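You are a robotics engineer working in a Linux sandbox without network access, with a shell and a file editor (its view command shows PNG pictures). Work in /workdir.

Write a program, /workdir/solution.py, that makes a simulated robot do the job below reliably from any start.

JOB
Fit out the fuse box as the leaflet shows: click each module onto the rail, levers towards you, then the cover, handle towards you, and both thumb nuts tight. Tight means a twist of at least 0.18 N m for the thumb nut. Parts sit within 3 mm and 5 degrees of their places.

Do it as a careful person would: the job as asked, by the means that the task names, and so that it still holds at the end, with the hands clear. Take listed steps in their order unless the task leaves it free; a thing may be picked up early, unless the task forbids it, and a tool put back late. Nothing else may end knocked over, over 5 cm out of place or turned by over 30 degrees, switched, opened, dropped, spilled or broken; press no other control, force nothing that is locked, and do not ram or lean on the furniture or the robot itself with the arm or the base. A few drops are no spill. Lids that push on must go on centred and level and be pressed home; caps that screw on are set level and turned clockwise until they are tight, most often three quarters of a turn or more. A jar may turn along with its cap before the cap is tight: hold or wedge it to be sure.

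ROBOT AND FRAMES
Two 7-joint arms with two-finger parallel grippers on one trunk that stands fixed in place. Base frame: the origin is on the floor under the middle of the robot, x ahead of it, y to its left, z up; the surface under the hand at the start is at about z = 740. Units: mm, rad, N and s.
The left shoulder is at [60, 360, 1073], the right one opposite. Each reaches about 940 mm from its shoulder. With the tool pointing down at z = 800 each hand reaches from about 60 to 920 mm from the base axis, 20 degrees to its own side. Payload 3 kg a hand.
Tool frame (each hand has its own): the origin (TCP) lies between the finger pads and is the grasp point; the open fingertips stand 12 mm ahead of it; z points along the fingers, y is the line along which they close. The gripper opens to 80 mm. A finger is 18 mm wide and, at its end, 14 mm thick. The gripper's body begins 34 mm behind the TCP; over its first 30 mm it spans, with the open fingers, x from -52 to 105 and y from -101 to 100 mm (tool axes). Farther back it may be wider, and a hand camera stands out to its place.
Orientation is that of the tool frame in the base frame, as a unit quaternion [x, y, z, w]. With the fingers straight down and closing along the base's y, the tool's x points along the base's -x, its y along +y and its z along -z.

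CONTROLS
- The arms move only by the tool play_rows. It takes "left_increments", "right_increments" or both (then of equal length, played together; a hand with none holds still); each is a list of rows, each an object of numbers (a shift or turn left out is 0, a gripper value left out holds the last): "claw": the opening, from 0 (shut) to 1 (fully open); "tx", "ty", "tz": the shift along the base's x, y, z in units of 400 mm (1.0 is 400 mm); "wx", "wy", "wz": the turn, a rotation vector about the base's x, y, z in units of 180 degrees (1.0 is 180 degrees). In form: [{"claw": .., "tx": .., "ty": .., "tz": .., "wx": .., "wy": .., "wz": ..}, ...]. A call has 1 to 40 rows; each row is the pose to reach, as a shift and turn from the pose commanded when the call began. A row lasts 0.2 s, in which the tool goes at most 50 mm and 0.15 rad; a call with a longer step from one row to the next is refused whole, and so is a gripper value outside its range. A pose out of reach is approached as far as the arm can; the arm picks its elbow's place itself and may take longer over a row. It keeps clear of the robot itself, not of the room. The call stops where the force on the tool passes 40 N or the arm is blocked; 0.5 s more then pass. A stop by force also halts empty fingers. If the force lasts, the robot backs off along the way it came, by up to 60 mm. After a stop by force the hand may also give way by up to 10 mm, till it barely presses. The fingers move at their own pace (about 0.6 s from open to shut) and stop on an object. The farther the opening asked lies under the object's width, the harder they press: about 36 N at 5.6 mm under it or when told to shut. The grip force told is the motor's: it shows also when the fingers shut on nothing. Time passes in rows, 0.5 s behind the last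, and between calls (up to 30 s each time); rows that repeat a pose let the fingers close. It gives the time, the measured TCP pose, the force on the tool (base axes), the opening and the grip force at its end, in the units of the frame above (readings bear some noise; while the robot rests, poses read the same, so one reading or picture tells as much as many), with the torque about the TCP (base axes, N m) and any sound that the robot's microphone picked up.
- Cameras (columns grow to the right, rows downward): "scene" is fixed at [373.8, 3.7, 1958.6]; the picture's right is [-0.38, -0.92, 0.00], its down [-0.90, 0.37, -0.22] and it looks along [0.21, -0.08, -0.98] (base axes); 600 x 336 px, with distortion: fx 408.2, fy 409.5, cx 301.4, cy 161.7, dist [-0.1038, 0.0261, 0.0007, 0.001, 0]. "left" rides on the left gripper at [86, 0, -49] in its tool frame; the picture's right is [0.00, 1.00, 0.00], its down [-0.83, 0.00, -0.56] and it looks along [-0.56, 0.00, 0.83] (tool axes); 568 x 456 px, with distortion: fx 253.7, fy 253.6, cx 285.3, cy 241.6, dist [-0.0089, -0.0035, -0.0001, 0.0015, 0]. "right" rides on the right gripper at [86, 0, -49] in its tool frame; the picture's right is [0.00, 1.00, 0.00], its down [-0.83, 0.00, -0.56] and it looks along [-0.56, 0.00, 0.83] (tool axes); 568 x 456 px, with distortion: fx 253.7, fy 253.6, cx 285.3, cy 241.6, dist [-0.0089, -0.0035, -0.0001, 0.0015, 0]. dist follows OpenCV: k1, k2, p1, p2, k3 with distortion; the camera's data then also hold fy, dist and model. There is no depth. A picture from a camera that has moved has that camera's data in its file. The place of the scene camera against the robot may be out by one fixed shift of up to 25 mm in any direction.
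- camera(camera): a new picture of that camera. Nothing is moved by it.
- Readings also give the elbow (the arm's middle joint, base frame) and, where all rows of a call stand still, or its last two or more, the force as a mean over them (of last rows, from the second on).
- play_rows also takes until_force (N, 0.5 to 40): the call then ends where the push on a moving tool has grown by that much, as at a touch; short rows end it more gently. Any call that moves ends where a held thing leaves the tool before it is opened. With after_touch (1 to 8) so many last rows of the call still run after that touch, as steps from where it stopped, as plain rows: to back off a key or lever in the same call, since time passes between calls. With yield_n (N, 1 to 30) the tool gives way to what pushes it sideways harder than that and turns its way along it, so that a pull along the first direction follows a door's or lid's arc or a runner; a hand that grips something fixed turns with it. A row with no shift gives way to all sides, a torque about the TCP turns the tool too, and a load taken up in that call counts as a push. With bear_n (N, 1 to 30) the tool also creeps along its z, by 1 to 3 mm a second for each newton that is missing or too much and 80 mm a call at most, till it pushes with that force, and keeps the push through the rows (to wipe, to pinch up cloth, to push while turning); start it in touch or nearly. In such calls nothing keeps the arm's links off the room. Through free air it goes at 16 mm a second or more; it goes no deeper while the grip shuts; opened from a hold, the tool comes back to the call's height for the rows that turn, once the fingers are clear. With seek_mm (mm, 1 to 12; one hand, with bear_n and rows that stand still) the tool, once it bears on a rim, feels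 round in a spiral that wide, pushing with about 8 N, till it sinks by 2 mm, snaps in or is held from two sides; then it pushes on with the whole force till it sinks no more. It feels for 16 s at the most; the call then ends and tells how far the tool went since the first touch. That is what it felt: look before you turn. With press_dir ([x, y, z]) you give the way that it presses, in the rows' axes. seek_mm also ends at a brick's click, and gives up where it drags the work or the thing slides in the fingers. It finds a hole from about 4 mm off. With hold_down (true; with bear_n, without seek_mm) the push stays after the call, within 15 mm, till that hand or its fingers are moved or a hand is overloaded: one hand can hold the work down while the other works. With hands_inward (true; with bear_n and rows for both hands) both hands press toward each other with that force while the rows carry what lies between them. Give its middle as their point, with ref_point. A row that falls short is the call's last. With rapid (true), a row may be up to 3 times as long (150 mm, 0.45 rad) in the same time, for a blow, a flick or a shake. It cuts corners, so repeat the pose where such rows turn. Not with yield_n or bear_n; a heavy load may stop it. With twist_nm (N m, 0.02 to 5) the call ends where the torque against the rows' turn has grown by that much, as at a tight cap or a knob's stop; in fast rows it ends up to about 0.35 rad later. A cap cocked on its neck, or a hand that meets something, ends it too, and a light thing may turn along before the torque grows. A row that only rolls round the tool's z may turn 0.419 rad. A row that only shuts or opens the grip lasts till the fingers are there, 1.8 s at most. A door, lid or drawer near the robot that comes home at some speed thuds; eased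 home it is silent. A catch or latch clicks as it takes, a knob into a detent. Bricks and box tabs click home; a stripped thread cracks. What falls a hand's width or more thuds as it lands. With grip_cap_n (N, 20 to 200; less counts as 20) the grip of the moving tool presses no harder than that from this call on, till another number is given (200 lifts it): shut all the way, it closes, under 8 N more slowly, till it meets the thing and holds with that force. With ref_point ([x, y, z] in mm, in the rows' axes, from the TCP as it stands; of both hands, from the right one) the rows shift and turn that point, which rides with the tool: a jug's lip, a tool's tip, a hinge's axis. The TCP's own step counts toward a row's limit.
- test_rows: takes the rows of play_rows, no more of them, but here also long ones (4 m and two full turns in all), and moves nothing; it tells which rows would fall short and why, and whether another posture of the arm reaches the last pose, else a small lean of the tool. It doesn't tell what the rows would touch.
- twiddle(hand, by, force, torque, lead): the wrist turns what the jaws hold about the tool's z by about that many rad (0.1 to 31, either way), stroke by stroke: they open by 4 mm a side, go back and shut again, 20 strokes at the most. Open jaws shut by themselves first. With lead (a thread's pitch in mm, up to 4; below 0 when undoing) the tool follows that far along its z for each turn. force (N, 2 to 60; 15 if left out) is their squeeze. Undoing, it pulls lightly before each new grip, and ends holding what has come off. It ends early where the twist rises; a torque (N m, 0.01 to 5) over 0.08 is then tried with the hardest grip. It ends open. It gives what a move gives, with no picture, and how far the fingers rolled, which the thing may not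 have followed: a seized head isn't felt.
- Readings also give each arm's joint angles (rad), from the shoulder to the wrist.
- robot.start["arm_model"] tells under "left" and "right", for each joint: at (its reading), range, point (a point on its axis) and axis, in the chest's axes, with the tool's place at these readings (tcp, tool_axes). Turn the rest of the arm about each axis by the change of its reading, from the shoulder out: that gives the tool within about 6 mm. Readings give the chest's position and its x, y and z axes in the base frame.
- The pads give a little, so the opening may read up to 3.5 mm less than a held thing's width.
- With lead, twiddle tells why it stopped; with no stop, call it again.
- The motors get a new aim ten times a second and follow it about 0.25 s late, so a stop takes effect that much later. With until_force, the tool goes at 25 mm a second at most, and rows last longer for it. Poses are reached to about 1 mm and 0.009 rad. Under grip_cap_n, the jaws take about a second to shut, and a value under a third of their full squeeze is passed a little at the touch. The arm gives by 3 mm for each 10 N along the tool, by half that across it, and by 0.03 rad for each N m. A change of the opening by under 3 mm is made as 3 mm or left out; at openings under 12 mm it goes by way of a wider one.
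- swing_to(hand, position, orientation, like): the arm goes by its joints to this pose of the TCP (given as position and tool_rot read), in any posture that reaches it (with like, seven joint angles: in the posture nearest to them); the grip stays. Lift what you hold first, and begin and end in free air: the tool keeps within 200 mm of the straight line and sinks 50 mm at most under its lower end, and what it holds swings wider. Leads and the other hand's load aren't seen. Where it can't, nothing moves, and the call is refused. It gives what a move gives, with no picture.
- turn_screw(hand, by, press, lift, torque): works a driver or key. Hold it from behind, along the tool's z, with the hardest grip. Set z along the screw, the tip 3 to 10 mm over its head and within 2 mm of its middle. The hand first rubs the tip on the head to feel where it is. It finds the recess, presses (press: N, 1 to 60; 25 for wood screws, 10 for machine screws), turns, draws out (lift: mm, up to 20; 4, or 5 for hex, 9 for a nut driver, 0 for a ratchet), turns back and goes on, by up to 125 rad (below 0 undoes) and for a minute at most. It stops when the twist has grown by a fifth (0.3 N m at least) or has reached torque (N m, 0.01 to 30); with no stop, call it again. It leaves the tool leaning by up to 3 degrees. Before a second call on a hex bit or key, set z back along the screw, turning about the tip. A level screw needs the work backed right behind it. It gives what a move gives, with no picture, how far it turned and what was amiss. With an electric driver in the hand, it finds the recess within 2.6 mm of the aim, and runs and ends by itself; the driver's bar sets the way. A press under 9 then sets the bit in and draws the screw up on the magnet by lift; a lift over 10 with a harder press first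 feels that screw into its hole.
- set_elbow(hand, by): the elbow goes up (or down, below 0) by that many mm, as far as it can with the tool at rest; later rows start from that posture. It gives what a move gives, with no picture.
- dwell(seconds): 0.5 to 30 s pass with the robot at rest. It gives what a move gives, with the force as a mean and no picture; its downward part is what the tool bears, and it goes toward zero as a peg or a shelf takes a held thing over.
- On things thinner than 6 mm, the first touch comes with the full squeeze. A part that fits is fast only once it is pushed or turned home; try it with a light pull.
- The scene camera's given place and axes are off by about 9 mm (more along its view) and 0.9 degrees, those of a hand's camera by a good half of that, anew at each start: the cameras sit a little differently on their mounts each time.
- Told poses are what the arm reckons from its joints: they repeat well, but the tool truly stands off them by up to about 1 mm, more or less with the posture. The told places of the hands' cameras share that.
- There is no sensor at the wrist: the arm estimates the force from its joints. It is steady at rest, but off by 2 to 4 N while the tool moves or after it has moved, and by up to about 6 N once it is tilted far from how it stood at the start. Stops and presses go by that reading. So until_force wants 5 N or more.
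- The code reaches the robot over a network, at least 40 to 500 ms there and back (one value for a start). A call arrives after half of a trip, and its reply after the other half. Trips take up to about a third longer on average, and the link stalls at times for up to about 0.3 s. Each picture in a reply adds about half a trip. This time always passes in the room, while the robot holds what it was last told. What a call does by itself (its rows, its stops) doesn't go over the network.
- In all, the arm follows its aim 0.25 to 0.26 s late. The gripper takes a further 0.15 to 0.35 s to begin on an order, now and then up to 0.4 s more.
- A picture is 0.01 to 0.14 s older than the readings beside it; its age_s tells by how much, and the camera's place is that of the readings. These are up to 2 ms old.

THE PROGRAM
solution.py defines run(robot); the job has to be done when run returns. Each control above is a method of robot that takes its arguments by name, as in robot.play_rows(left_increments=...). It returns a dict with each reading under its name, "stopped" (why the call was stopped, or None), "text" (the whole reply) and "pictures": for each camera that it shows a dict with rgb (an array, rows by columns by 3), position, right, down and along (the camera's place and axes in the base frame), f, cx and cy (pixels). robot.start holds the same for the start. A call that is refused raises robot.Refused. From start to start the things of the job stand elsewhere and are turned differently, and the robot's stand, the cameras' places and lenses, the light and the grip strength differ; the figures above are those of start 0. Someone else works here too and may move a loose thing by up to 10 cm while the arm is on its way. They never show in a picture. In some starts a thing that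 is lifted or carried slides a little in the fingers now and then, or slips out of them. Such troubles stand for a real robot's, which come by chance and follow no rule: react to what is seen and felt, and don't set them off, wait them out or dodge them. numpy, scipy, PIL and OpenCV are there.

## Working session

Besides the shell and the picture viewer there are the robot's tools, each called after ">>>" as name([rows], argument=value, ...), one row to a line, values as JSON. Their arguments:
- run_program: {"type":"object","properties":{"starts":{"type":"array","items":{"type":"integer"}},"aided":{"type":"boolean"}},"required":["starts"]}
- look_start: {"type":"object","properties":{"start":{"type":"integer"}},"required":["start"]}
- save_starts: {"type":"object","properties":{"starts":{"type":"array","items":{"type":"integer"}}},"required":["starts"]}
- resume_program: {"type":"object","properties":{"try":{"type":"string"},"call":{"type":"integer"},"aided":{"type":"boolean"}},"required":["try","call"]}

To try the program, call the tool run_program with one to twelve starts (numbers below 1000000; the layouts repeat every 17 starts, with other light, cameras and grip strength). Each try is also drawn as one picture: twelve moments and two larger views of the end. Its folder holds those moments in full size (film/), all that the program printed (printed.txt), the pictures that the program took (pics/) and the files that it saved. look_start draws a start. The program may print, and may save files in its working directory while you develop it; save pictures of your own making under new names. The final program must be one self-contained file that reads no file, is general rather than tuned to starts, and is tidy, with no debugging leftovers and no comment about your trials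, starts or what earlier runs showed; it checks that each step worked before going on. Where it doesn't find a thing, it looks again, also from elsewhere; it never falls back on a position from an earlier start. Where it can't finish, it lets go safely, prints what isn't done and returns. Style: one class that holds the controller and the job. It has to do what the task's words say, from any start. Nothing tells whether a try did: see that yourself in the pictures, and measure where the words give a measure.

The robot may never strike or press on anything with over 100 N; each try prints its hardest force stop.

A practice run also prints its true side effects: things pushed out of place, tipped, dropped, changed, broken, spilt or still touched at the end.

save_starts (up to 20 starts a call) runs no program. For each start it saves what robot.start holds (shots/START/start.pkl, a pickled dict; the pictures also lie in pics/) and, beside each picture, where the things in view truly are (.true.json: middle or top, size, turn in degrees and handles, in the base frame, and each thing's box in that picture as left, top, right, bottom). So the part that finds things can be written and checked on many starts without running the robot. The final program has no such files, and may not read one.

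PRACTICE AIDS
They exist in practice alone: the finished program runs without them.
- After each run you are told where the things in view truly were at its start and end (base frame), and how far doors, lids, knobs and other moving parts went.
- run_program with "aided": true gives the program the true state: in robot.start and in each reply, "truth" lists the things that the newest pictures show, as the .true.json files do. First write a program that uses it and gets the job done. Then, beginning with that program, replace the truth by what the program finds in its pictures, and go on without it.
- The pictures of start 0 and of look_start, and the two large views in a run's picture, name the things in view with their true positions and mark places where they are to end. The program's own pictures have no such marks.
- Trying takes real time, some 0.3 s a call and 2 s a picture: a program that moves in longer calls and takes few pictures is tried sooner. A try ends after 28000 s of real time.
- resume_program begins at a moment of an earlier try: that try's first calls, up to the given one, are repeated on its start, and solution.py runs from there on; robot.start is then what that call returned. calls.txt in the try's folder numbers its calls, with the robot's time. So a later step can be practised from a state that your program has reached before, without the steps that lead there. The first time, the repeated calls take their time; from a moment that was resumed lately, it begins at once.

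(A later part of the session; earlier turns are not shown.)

>>> run_program(starts=[0], aided=true)

```text
start 0: the program ran to its end; ended at 78 s after 21 calls; force stops 0; side effects: none; picture: runs/015_start0/film.png
truly, at the start (base frame, mm): fuse box case middle [675.0, -170.0, 779.0], turned -90.0 degrees; fuse box cover middle [715.0, -539.0, 755.0], turned -92.0 degrees; red isolator middle [733.0, 70.0, 784.0], turned -90.0 degrees; grey trip switch middle [853.0, 278.0, 758.0], turned 43.0 degrees; black breaker middle [617.0, 145.0, 784.0], turned -90.0 degrees; purple breaker middle [733.0, 123.0, 784.0], turned -90.0 degrees; blue breaker middle [617.0, 61.0, 784.0], turned -90.0 degrees; orange breaker middle [617.0, 229.0, 784.0], turned -90.0 degrees; yellow breaker middle [733.0, 167.0, 784.0], turned -90.0 degrees; green breaker middle [617.0, 187.0, 784.0], turned -90.0 degrees; blank module middle [518.0, 325.0, 749.0], turned 143.0 degrees; thumb nut middle [487.0, -443.0, 748.0], turned 175.0 degrees; thumb nut middle [511.0, -328.0, 748.0], turned 69.0 degrees; breaker holder middle [675.0, 145.0, 752.0], turned -90.0 degrees; leaflet middle [968.0, -170.0, 873.0], turned -90.0 degrees
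truly, at the end (base frame, mm): fuse box case middle [675.0, -170.0, 779.0], turned -90.0 degrees; fuse box cover middle [715.0, -539.0, 755.0], turned -92.0 degrees; red isolator middle [733.0, 70.0, 784.0], turned -90.0 degrees; grey trip switch middle [853.0, 278.0, 758.0], turned 43.0 degrees; black breaker middle [617.0, 145.0, 784.0], turned -90.0 degrees; purple breaker middle [733.0, 123.0, 784.0], turned -90.0 degrees; blue breaker middle [617.0, 61.0, 784.0], turned -90.0 degrees; orange breaker middle [617.0, 229.0, 784.0], turned -90.0 degrees; yellow breaker middle [733.0, 167.0, 784.0], turned -90.0 degrees; green breaker middle [617.0, 187.0, 784.0], turned -90.0 degrees; blank module middle [518.0, 325.0, 749.0], turned 143.0 degrees; thumb nut middle [487.0, -443.0, 748.0], turned 175.0 degrees; thumb nut middle [511.0, -328.0, 748.0], turned 69.0 degrees; breaker holder middle [675.0, 145.0, 752.0], turned -90.0 degrees
1.02  1.68 -0.51] miss [ 0.1 -1.1 -0.6] [ 0.11 -0.04 -0.16] F [-1.6, -4.5, -2.2] None []
left [353. -36. 920.] like [ 0.54  0.39  0.    2.23  1.25  1.49 -2.64] dq 2.27 line: sink 61 off 150 len 350
    took 4.9 q [ 0.47  0.39  0.07  2.23  1.23  1.48 -2.63] miss [-0.1 -0.5 -0.3] [-0.15  0.28  0.11] F [5.1, -3.7, 5.8] None []
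left [ 400.  560. 1050.] like [-0.53 -0.45 -0.    2.58 -0.    1.   -0.53] dq 2.1 line: sink 0 off 88 len 646
    took 3.9 q [-0.51 -0.45 -0.02  2.58 -0.01  1.   -0.52] miss [0.  0.7 0.3] [-0.11 -0.23  0.34] F [0.9, -1.2, 0.1] None []
left [861.  38. 920.] no ik
left [861.  38. 920.] no ik
left [500. 300. 920.] like [ 0.19 -0.05 -0.06  2.57 -0.01  0.62 -3.18] dq 2.65 line: sink 0 off 30 len 316
    took 4.6 q [ 0.16 -0.05 -0.03  2.58 -0.01  0.62 -3.17] miss [-0.4 -0.2  0.3] [ 0.23 -0.02  0.13] F [0.8, 0.3, 1.1] None []
left [500. 300. 920.] like [ 0.13 -0.05  0.    2.57  0.    0.62 -1.96] dq 1.21 line: sink 0 off 0 len 1
    took 2.7 q [ 0.12 -0.05  0.01  2.58  0.    0.61 -1.96] miss [0.  0.5 0.2] [-0.1  -0.06  0.  ] F [0.0, -0.5, 0.0] None []
left [ 400.  560. 1050.] like [-0.53 -0.45 -0.    2.58 -0.    1.   -0.53] dq 1.43 line: sink 0 off 30 len 315
    took 3.0 q [-0.5  -0.45 -0.03  2.58 -0.01  1.   -0.52] miss [-0.3  0.  -0.2] [-0.11 -0.11 -0.  ] F [0.3, -1.2, 1.9] None []
right [ 800. -575.  920.] like [-0.28  0.89  0.    1.09 -0.    1.16 -1.82] dq 1.49 line: sink 0 off 76 len 456
    took 4.2 q [-0.3   0.9   0.03  1.09 -0.03  1.16 -1.8 ] miss [-0.3 -0.1  1. ] [-0.08  0.24 -0.27] F [0.3, -0.3, 0.3] None []
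right [ 675. -170.  920.] like [ 0.3   0.46 -0.    1.84  0.    0.85 -1.27] dq 0.75 line: sink 0 off 45 len 436
    took 2.2 q [ 0.27  0.46  0.04  1.84 -0.02  0.84 -1.25] miss [-0.4  0.5  0.1] [-0.08 -0.24 -0.16] F [0.8, 0.5, 1.3] None []
right [ 505. -207.  920.] like [ 0.33  0.02  0.    2.49 -0.    0.63 -2.5 ] dq 1.24 line: sink 0 off 6 len 174
    took 2.8 q [ 0.3   0.02  0.03  2.49 -0.    0.63 -2.49] miss [0.1 0.  0.5] [-0.04 -0.23 -0.19] F [1.4, 0.4, 1.0] None []
right [ 710. -133.  920.] like [ 0.34  0.59 -0.    1.63  0.    0.93  0.34] dq 2.83 line: sink 0 off 9 len 219
    took 4.8 q [ 0.36  0.59 -0.03  1.62  0.02  0.94  0.33] miss [0.  0.5 0.2] [-0.11  0.23 -0.11] F [-0.9, -0.3, 0.9] None []
right [600. 240. 920.] like [ 0.84  1.37 -0.    0.23  0.    1.54 -0.73] dq 1.39 line: sink 0 off 65 len 413
    took 2.8 q [ 0.83  1.23  0.04  0.48 -0.04  1.43 -0.73] miss [-0.9 -1.1  0.8] [ 0.08 -0.08  0.16] F [0.4, -0.4, 1.2] None []
```

```bash
cd /workdir; cat runs/015_start0/printed.txt | cut -c1-330 | head -32
```

```text
right [ 400. -560. 1050.] like [-0.53 -0.45 -0.    2.58 -0.    1.   -0.53] dq 0.62 line: sink 0 off 34 len 340
    took 2.7 q [-0.51 -0.44 -0.02  2.58 -0.01  1.   -0.52] miss [1.2 0.7 0.1] [ 0.   -0.11  0.  ] F [0.2, -0.7, 0.2] None []
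left [ 480.  400. 1000.] like [-0.09 -0.19  0.    2.45 -0.02  1.06 -0.08] dq 0.31 line: sink 0 off 8 len 166
    took 2.2 q [-0.09 -0.19 -0.    2.45 -0.02  1.05 -0.07] miss [ 0.5 -0.3  0.1] [ 0.12 -0.13  0.1 ] F [0.6, 0.9, 2.0] None []
left [ 740.  380. 1000.] like [-0.03  0.52 -0.    1.5  -0.    1.21 -0.03] dq 0.95 line: sink 0 off 18 len 264
    took 3.3 q [-0.04  0.52  0.02  1.49 -0.01  1.22 -0.02] miss [ 0.  -0.2  0. ] [-0.1   0.16  0.23] F [0.4, -0.1, 0.6] None []
left [620.  60. 980.] like [ 0.72  0.35 -0.29  1.87  0.34  0.91  1.64] dq 1.66 line: sink 0 off 25 len 347
    took 3.4 q [ 0.7   0.34 -0.26  1.88  0.32  0.91  1.66] miss [-0.3  0.1  0.4] [ 0.22 -0.07  0.07] F [0.4, -0.1, 1.1] None []
left [620. 100. 980.] like [ 0.48  0.34 -0.    1.84 -0.18  1.05 -1.  ] dq 2.66 line: sink 3 off 5 len 42
    took 4.6 q [ 0.43  0.34  0.05  1.84 -0.2   1.05 -0.99] miss [-0.4  0.4 -0.1] [-0.18 -0.09  0.07] F [-0.6, -0.8, -0.8] None []
left [ 400.  560. 1050.] like [-0.53 -0.45 -0.    2.58 -0.    1.   -0.53] dq 0.96 line: sink 0 off 81 len 549
    took 3.4 q [-0.52 -0.45 -0.01  2.58 -0.01  1.   -0.53] miss [ 0.2 -0.2  0.1] [ 0.   -0.11 -0.11] F [-0.7, 0.6, -0.9] None []
left [420.  25. 920.] no ik
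left [420.  25. 920.] like [ 0.44  0.56  0.58  1.83 -0.68  1.73 -3.42] dq 2.89 line: sink 0 off 88 len 588
    took 5.1 q [ 0.43  0.56  0.59  1.83 -0.68  1.74 -3.42] miss [ 0.8 -0.5  0.2] [0.01 0.11 0.14] F [-1.2, -3.1, -0.8] None []
left [420.  -2. 920.] like [ 0.65  0.39  0.    1.93  0.39  1.39 -2.68] dq 1.07 line: sink 19 off 35 len 85
    took 3.2 q [ 0.61  0.39  0.04  1.93  0.37  1.39 -2.67] miss [-0.1  0.1 -0.5] [ 0.07  0.03 -0.15] F [1.3, -1.1, 1.8] None []
left [420.  -2. 920.] like [0.75 0.08 0.   2.48 1.38 0.47 1.09] dq 3.76 line: sink 0 off 53 len 109
    took 6.1 q [ 0.77  0.07 -0.02  2.48  1.38  0.47  1.09] miss [-0.4  0.1  0.1] [ 0.13  0.08 -0.03] F [3.0, -0.6, 5.0] None []
left [ 400.  560. 1050.] like [-0.53 -0.45 -0.    2.58 -0.    1.   -0.53] dq 1.62 line: sink 0 off 109 len 631
    took 4.0 q [-0.52 -0.45 -0.02  2.58 -0.    1.   -0.53] miss [0.4 0.2 0.1] [-0.11 -0.23  0.11] F [0.9, -0.3, -0.2] None []
left [353. -36. 920.] like [ 1.31  0.51  0.    2.03 -1.01  1.67 -0.52] dq 1.83 line: sink 0 off 100 len 655
    took 4.0 q [ 1.28  0.51  0.04  2.02 -1.02  1.68 -0.51] miss [ 0.1 -1.1 -0.6] [ 0.11 -0.04 -0.16] F [-1.6, -4.5, -2.2] None []
left [353. -36. 920.] like [ 0.54  0.39  0.    2.23  1.25  1.49 -2.64] dq 2.27 line: sink 61 off 150 len 350
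    took 4.9 q [ 0.47  0.39  0.07  2.23  1.23  1.48 -2.63] miss [-0.1 -0.5 -0.3] [-0.15  0.28  0.11] F [5.1, -3.7, 5.8] None []
left [ 400.  560. 1050.] like [-0.53 -0.45 -0.    2.58 -0.    1.   -0.53] dq 2.1 line: sink 0 off 88 len 646
    took 3.9 q [-0.51 -0.45 -0.02  2.58 -0.01  1.   -0.52] miss [0.  0.7 0.3] [-0.11 -0.23  0.34] F [0.9, -1.2, 0.1] None []
left [861.  38. 920.] no ik
left [861.  38. 920.] no ik
left [500. 300. 920.] like [ 0.19 -0.05 -0.06  2.57 -0.01  0.62 -3.18] dq 2.65 line: sink 0 off 30 len 316
    took 4.6 q [ 0.16 -0.05 -0.03  2.58 -0.01  0.62 -3.17] miss [-0.4 -0.2  0.3] [ 0.23 -0.02  0.13] F [0.8, 0.3, 1.1] None []
left [500. 300. 920.] like [ 0.13 -0.05  0.    2.57  0.    0.62 -1.96] dq 1.21 line: sink 0 off 0 len 1
```

```bash
cd /workdir; f=runs/014_start69/printed.txt; for n in 457 587 639 730; do sed -n "$((n-16)),$((n+1))p" $f | cut -c1-270; echo ------; done; grep -n "Setback\|^==" runs/014_start{69,73,83,80}/printed.txt | grep -v "get through" | cut -c1-120
```

```text
    found grey 0.95 0.53 [798.  538.8 757.5] [ 0. -1.  0.] -106 of 1
      > l [807.2 488.2 809.3] miss [ 0.5  0.5  1.7  0.3 -0.3 -0.2] F [-0.8 -0.1  1.2] w 58.9 
  [v072] left [807.7 488.7 811. ] t 548.4 cpu 63
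    found grey 0.64 0.49 [798.8 538.6 757.6] [ 0. -1.  0.] -106 of 7
      > l [810.8 497.6 765.5] miss [ 0.   0.4 -0.6 -0.1  0.3 -0.1] F [-1.2 -1.4  1.8] w 58.9 {'until_force': 8}
      > l [810.8 498.  764.9] miss [-0.1 -0.3  0.   0.1  0.1  0. ] F [-0.9 -0.5  0.8] w 46.3 
      > l [810.7 497.7 794.9] miss [-0.3 -0.3 -0.3 -0.2  0.  -0. ] F [-1.8 -2.  -1.4] w 46.3 
      > l [810.4 497.4 920. ] miss [-0.6  0.2 -0.3 -0.1  0.1  0. ] F [-1.4 -1.5 -1.7] w 46.3 
  plan grey weighed 6 cpu 64
      0 left part [798. 539. 912.] [ 0. -1. -0.] grip [35.9 -7.3 23. ] w 46 lean 13 yaw -106 posture [658.  56. -62.] cost 0.0
      138 left part [480. 122. 758.] [ 0. -1.  0.] grip [35.9 -7.3 23. ] w 46 lean 13 yaw 0 posture [469.  36.  61.] cost 1.39
      138 left part [480. 122. 758.] [ 0. -1.  0.] grip [ 0.  -1.8 64. ] w 45 lean 52 yaw 90 posture [412.  51.  61.] cost 1.2
      4 left part [480.   0. 740.] [0. 0. 1.] grip [ 0.  -1.8 64. ] w 45 lean 38 yaw 180 posture [ 587.   75. -113.] cost 0.7
      4 left part [480.   0. 740.] [0. 0. 1.] grip [ 0.  0. 61.] w 45 lean 0 yaw 0 posture [470.  27.  86.] cost 0.12
      1 left part [711.  53. 759.] [0. 0. 1.] grip [ 0.  0. 61.] w 45 lean 0 yaw -90 posture [633.  48. -20.] cost 0.0
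      > l [515.9 145.5 804.8] miss [135.2 160.6 115.6   0.1  -0.  -48.6] F [ 0.1 -1.   1. ] w 0.0  heard: thud stopped in row 9 (left hand): the held thing left the tool; the commanded pose is now the measured one
Setback: the grey has slipped out.
      > l [657.  299.4 959.4] miss [-0.5 -0.1 -0.4 -0.1  0.   0. ] F [-1.   0.9 -0.2] w 0.0 
------
    case 0.86 481 [710.79   6.85 740.43] 0.0
    seated grey 0.92 [ 0.06 -0.6   0.23 -0.74 -0.11  0.22]
== red 725.1
  plan red weighed 2 cpu 95
      0 left part [769. 247. 747.] [ 0. -0.  1.] grip [ 0.  0. 61.] w 45 lean 0 yaw -90 posture [631.  47. -36.] cost 0.08
      1 left part [711.  88. 759.] [-0. -0.  1.] grip [ 0.  0. 61.] w 45 lean 0 yaw -90 posture [619.  46. -22.] cost 0.0
      > l [768.4 247.4 920. ] miss [ 0.  -0.3 -0.3 -0.  -0.1  0.1] F [ 0.  -2.4  1.1] w 57.7 
  [v096] left [768.4 247.1 919.7] t 729.7 cpu 95
    found red 0.95 0.3 [768.6 246.6 746.6] [ 0. -0.  1.] 0 of 1
      > l [768.6 246.9 852.6] miss [ 0.3  0.7 -0.   0.1  0.1  0. ] F [-0.8  0.   1.6] w 57.7 
  [v097] left [768.9 247.6 852.6] t 732.0 cpu 96
    found red 0.94 0.26 [769.  246.4 746.7] [-0. -0.  1.] 0 of 1
      > l [769.  246.7 807.7] miss [-0.1 -0.5 -0.1  0.2  0.1  0.1] F [-0.6 -0.7  0.7] w 57.7 {'until_force': 8}
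      > l [768.9 246.2 807.6] miss [-0.3  0.3 -0.1  0.   0.   0. ] F [-1.2 -1.3  1.1] w 44.8 
      > l [768.6 246.5 837.5] miss [ 0.3  0.1 -0.1 -0.   0.  -0. ] F [ 0.1 -0.7 -1.1] w 44.8 
      > l [768.9 246.6 920. ] miss [-0.3 -0.2  1.7 -0.2 -0.2  0. ] F [ 0.1 -1.   0.9] w 34.7  stopped in row 3 (left hand): the held thing left the tool; the commanded pose is now the measured one
Setback: the red has slipped out.
      > l [768.5 246.6 961.7] miss [ 0.7  0.4 -0.4  0.1  0.1 -0. ] F [-0.7 -0.9  0.2] w 0.0 
------
    found second nut 0.96 0.58 [ 504.6 -207.9  739.8] [-0. -0.  1.] -45 of 1
    found red 0.94 0.51 [768.4 247.  746.5] [ 0.01 -0.    1.  ] 0 of 2
      > r [ 400. -560. 1050.] miss [-0.4  0.2 -0.5  0.   0.  -0.2] F [1.4 3.3 0.5] w 79.9 
  plan red weighed 2 cpu 103
      0 left part [768. 247. 746.] [ 0. -0.  1.] grip [ 0.  0. 61.] w 45 lean 0 yaw -90 posture [631.  46. -36.] cost 0.18
      1 left part [711.  89. 759.] [0. 0. 1.] grip [ 0.  0. 61.] w 45 lean 0 yaw -90 posture [619.  46. -22.] cost 0.1
      > l [767.8 247.2 920. ] miss [ 0.5  1.4  0.4 -0.1 -0.1  0.3] F [-0.6 -1.3  1.7] w 57.8 
  [v112] left [768.3 248.6 920.4] t 813.6 cpu 103
    found red 0.97 0.26 [767.9 246.3 746.1] [-0. -0.  1.] 0 of 1
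      > l [768.1 246.6 852.1] miss [ 0.5 -1.5 -0.3  0.2 -0.   0.1] F [-0.3 -1.   2.2] w 57.8 
  [v113] left [768.6 245.1 851.8] t 816.5 cpu 103
    found red 0.93 0.17 [768.2 245.7 746.7] [ 0. -0.  1.] 0 of 1
      > l [768.1 245.9 807.7] miss [-0.8  0.8  0.5 -0.2  0.1 -0.1] F [-0.4 -1.4  1.2] w 57.8 {'until_force': 8}
      > l [767.3 246.7 808.2] miss [ 0.1 -0.1 -0.1  0.   0.   0. ] F [-1.3 -1.2  1. ] w 44.8 
      > l [767.4 246.6 838.1] miss [-0.3 -0.5 -0.3 -0.   0.   0. ] F [-0.5 -0.4 -1.3] w 44.8 
      > l [767.1 246.1 920. ] miss [ 0.1 -0.1 -0.3 -0.  -0.2  0. ] F [-0.3 -0.9  1.5] w 34.7  stopped in row 3 (left hand): the held thing left the tool; the commanded pose is now the measured one
Setback: the red has slipped out.
      > l [767.1 246.3 959.7] miss [-0.1 -0.   0.1 -0.  -0.   0. ] F [-0.9 -0.6 -0.2] w 0.0 
------
    case 0.87 565 [710.95   6.86 739.75] 0.03
    seated red 0.97 [ 0.05 -0.49  0.19 -0.59 -0.06 -0.  ]
== cover 933.1
      > l [ 400.  560. 1050.] miss [-0.8 -0.5 -0.1  0.3  0.  -0.2] F [ 0.  -1.5  1. ] w 79.8 
  plan cover weighed 2 cpu 114
      0 right part [ 815. -427.  740.] [0. 0. 1.] grip [-51.5   0.   24. ] w 14 lean 0 yaw 53 posture [634.  43. -11.] cost 0.32
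      1 right part [711.   7. 799.] [0. 0. 1.] grip [-51.5   0.   24. ] w 14 lean 0 yaw 90 posture [616.  46. -14.] cost 0.1
      > r [ 773.8 -396.4  920. ] miss [-0.4  0.2 -0.2 -0.   0.3 -0.3] F [-0.4  1.3  0.4] w 22.5 
  [v133] right [ 773.4 -396.2  919.8] t 942.3 cpu 114
    found cover 0.96 0.93 [ 815.5 -427.   740.1] [-0.  0.  1.] -37 of 1
      > r [ 774.3 -396.1  809.1] miss [ 0.4  0.1  1.2 -0.1 -0.3 -0. ] F [0.6 0.6 1.4] w 22.5 
  [v134] right [ 774.7 -396.   810.3] t 944.7 cpu 114
    found cover 0.87 0.64 [ 816.1 -425.9  740.2] [0. 0. 1.] -37 of 1
      > r [ 774.9 -394.9  764. ] miss [ 0.1 -0.3 -0.3  0.   0.1  0.4] F [0.5 2.  2.7] w 22.5 {'until_force': 8}
      > r [ 775.  -395.2  763.7] miss [-0.2 -0.1  0.   0.1  0.1 -0.5] F [0.5 1.5 1.1] w 14.0 
      > r [ 774.8 -395.3  793.7] miss [-0.2  0.   0.  -0.1 -0.2 -0. ] F [ 0.6  1.5 -0.9] w 0.0  stopped in row 4 (right hand): the held thing left the tool; the commanded pose is now the measured one
Setback: the cover has slipped out.
      > r [ 774.4 -395.3  920. ] miss [-0.3  0.3 -0.2 -0.  -0.  -0. ] F [-1.4  0.6 -0.4] w 0.0 
------
runs/014_start69/printed.txt:58:== black 55.2
runs/014_start69/printed.txt:97:== purple 124.5
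runs/014_start69/printed.txt:134:== blue 163.2
runs/014_start69/printed.txt:175:== orange 206.1
runs/014_start69/printed.txt:219:== yellow 254.8
runs/014_start69/printed.txt:261:== green 300.0
runs/014_start69/printed.txt:299:== blank 340.9
runs/014_start69/printed.txt:368:== grey 425.1
runs/014_start69/printed.txt:457:Setback: the grey has slipped out.
runs/014_start69/printed.txt:573:== red 725.1
runs/014_start69/printed.txt:587:Setback: the red has slipped out.
runs/014_start69/printed.txt:639:Setback: the red has slipped out.
runs/014_start69/printed.txt:716:== cover 933.1
runs/014_start69/printed.txt:730:Setback: the cover has slipped out.
runs/014_start69/printed.txt:797:== first nut 1053.6
runs/014_start69/printed.txt:859:== second nut 1290.2
runs/014_start73/printed.txt:58:== black 45.6
runs/014_start73/printed.txt:73:Setback: the black has slipped out.
runs/014_start73/printed.txt:159:== purple 195.1
runs/014_start73/printed.txt:229:== blue 265.3
runs/014_start73/printed.txt:270:== orange 301.3
runs/014_start73/printed.txt:307:== yellow 333.2
runs/014_start73/printed.txt:374:== green 401.2
runs/014_start73/printed.txt:411:== blank 432.9
runs/014_start83/printed.txt:58:== black 47.5
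runs/014_start83/printed.txt:101:== purple 117.0
runs/014_start83/printed.txt:171:== blue 190.3
runs/014_start83/printed.txt:210:== orange 222.2
runs/014_start83/printed.txt:279:== yellow 291.5
runs/014_start83/printed.txt:345:== green 359.7
runs/014_start83/printed.txt:383:== blank 391.5
runs/014_start83/printed.txt:447:== grey 453.0
runs/014_start83/printed.txt:522:== red 528.1
runs/014_start80/printed.txt:58:== black 56.6
runs/014_start80/printed.txt:97:== purple 133.5
runs/014_start80/printed.txt:162:== blue 214.9
runs/014_start80/printed.txt:200:== orange 255.8
runs/014_start80/printed.txt:270:== yellow 345.4
runs/014_start80/printed.txt:339:== green 432.1
runs/014_start80/printed.txt:424:== blank 525.4
runs/014_start80/printed.txt:504:== grey 624.5
runs/014_start80/printed.txt:742:== red 973.6
runs/014_start80/printed.txt:967:== cover 1354.7
runs/014_start80/printed.txt:1029:== first nut 1426.0
runs/014_start80/printed.txt:1063:== second nut 1624.7
```

```bash
cd /workdir; cat dev/ed.py; cat dev/t8.py dev/off.py
```

```text
def sub(path, *pairs):
    s=open('/workdir/src/'+path).read()
    for a,b in pairs:
        assert s.count(a)==1,(s.count(a),a)
        s=s.replace(a,b)
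    open('/workdir/src/'+path,'w').write(s)
def method(path, name, new):
    """replace a whole method (or delete it with new='')"""
    s=open('/workdir/src/'+path).read()
    i=s.index(f'    def {name}(')
    ends=[j for j in (s.find('\n    def ',i), s.find('\n    # ---',i), s.find('\n\ndef ',i)) if j>0]
    j=min(ends) if ends else len(s)
    s=s[:i]+new.strip('\n')+'\n'+s[j:] if new else s[:i]+s[j+1:]
    open('/workdir/src/'+path,'w').write(s)
# offline planning through the whole job
from off import *
g=build(['a_head.py','b_vision.py','c_job.py','debug.py']); globals().update({k:v for k,v in g.items() if not k.startswith('__')})
import os; g['DEBUG']=int(os.environ.get('D',0))
def plan(J,names=HOMES):
    J.within_reach=lambda *a:True
    def use(h): J.hand=h
    J.use=use; out=[]
    for name in names:
        s=''
        for i in range(7):
            if name not in J.where: s+='MISSING'; break
            leg=J.route(name,True)
            if leg is None:
                t0=time.time(); d=J.drags(name)
                if not d: s+='NOWAY'; J.where[name]=J.where['case']@HOMES[name]; J.fitted[name]=HOMES[name]; break
                d=d[0]
                s+=f"DRAG{d[0][0]}({lean_of(d[1]):.0f}/{posture(d[0],d[1])[0]:.0f},{len(d[2])}{d[2][-1][:2].round()},{time.time()-t0:.0f}s)"; J.where[name]=nudged(J.where[name],d[2][-1]); continue
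            a,b=J.where[name]@leg.grasp.grip,leg.place@leg.grasp.grip
            s+=f"{J.hand[0]}{leg.grasp.width}({lean_of(a):.0f}/{posture(J.hand,a)[0]:.0f},{lean_of(b):.0f}/{posture(J.hand,b)[0]:.0f})"
            J.where[name]=leg.place
            if leg.turn is not None: J.fitted[name]=HOMES[name]@leg.turn; break
        out.append(name[:3]+':'+s)
    return out
if __name__=='__main__':
  for k in map(int,sys.argv[1:]):
    J=FuseBoxJob(Fake({})); J.where,J.mount,J.bench,J.bench_colour=pickle.load(open(f'/tmp/est{k}.pkl','rb')); t0=time.time()
    out=plan(J)
    print(k%17,round(time.time()-t0),' '.join(o for o in out if o.count('(')>2 or 'DRAG' in o or 'NOWAY' in o or 'MISS' in o),flush=True)
import sys,pickle,glob,time,numpy as np,cv2
np.set_printoptions(precision=2,suppress=True,linewidth=220)
def build(files):
    src=''.join(open('/workdir/src/'+f).read() for f in files); g={}; exec(compile(src,'sol','exec'),g); return g
class Fake:
    class Refused(Exception): pass
    def __init__(s,start): s.start=start
def folder(k): return glob.glob(f'/workdir/runs/00[89]_start{k}/')[0]
def pics(k): return [pickle.load(open(p,'rb')) for p in sorted(glob.glob(folder(k)+'p0*.pkl'))]
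def handof(d): return 'left' if np.linalg.norm(np.array(d['position'])-d['state']['left_position'])<150 else 'right'
def truthposes(g,truths):
    T={}
    for t in truths: T[t['name']+(str(round(t['centre'][0]/5)) if 'nut' in t['name'] else '')]=t
    pose=g['pose']; W={}; nuts=list(g['NUTS'])
    for n,t in T.items():
        x,y,z=t['centre']; yaw=t['yaw']+90
        if 'case' in n: W['case']=pose(x,y,740,yaw)
        elif 'cover' in n: W['cover']=pose(x,y,t['foot_top_z'][0],yaw)
        elif 'holder' in n: W['holder']=pose(x,y,740,yaw)
        elif 'leaflet' in n: W['leaflet']=pose(x,y,740,yaw)@pose(-96,0,0,pitch=20)
        elif 'nut' in n:
            if nuts: W[nuts.pop(0)]=pose(x,y,t['foot_top_z'][0])
        else:
            k=n.split()[0]; h=34 if k=='blank' else 37.5
            if t['tilt']<20: W[k]=pose(x,y,z-h,yaw)
            else: W[k]=[pose(x,y,z,t['yaw']+s*r,0,r)@pose(0,0,-h) for r in (90,-90) for s in (1,-1)]
    return W
def draw(g,J,v,names=None,scale=2,rot=True):
    im=cv2.resize(np.asarray(v.lens['rgb'])[:,:,::-1].copy(),None,fx=scale,fy=scale,interpolation=cv2.INTER_CUBIC)
    for n in names or J.where:
        m=J.match_edges(v,n,2)
        if m is None: continue
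        uv=g['project'](v.lens,g['carry'](np.linalg.inv(J.eye(v))@J.where[n],m.points))
        for u,e in zip(uv,m.miss): cv2.circle(im,tuple(int(x) for x in np.round((u+.5)*scale-.5)),1,(0,255,255) if e<1 else (0,0,255),-1)
    return cv2.rotate(im,cv2.ROTATE_180) if rot else im
```

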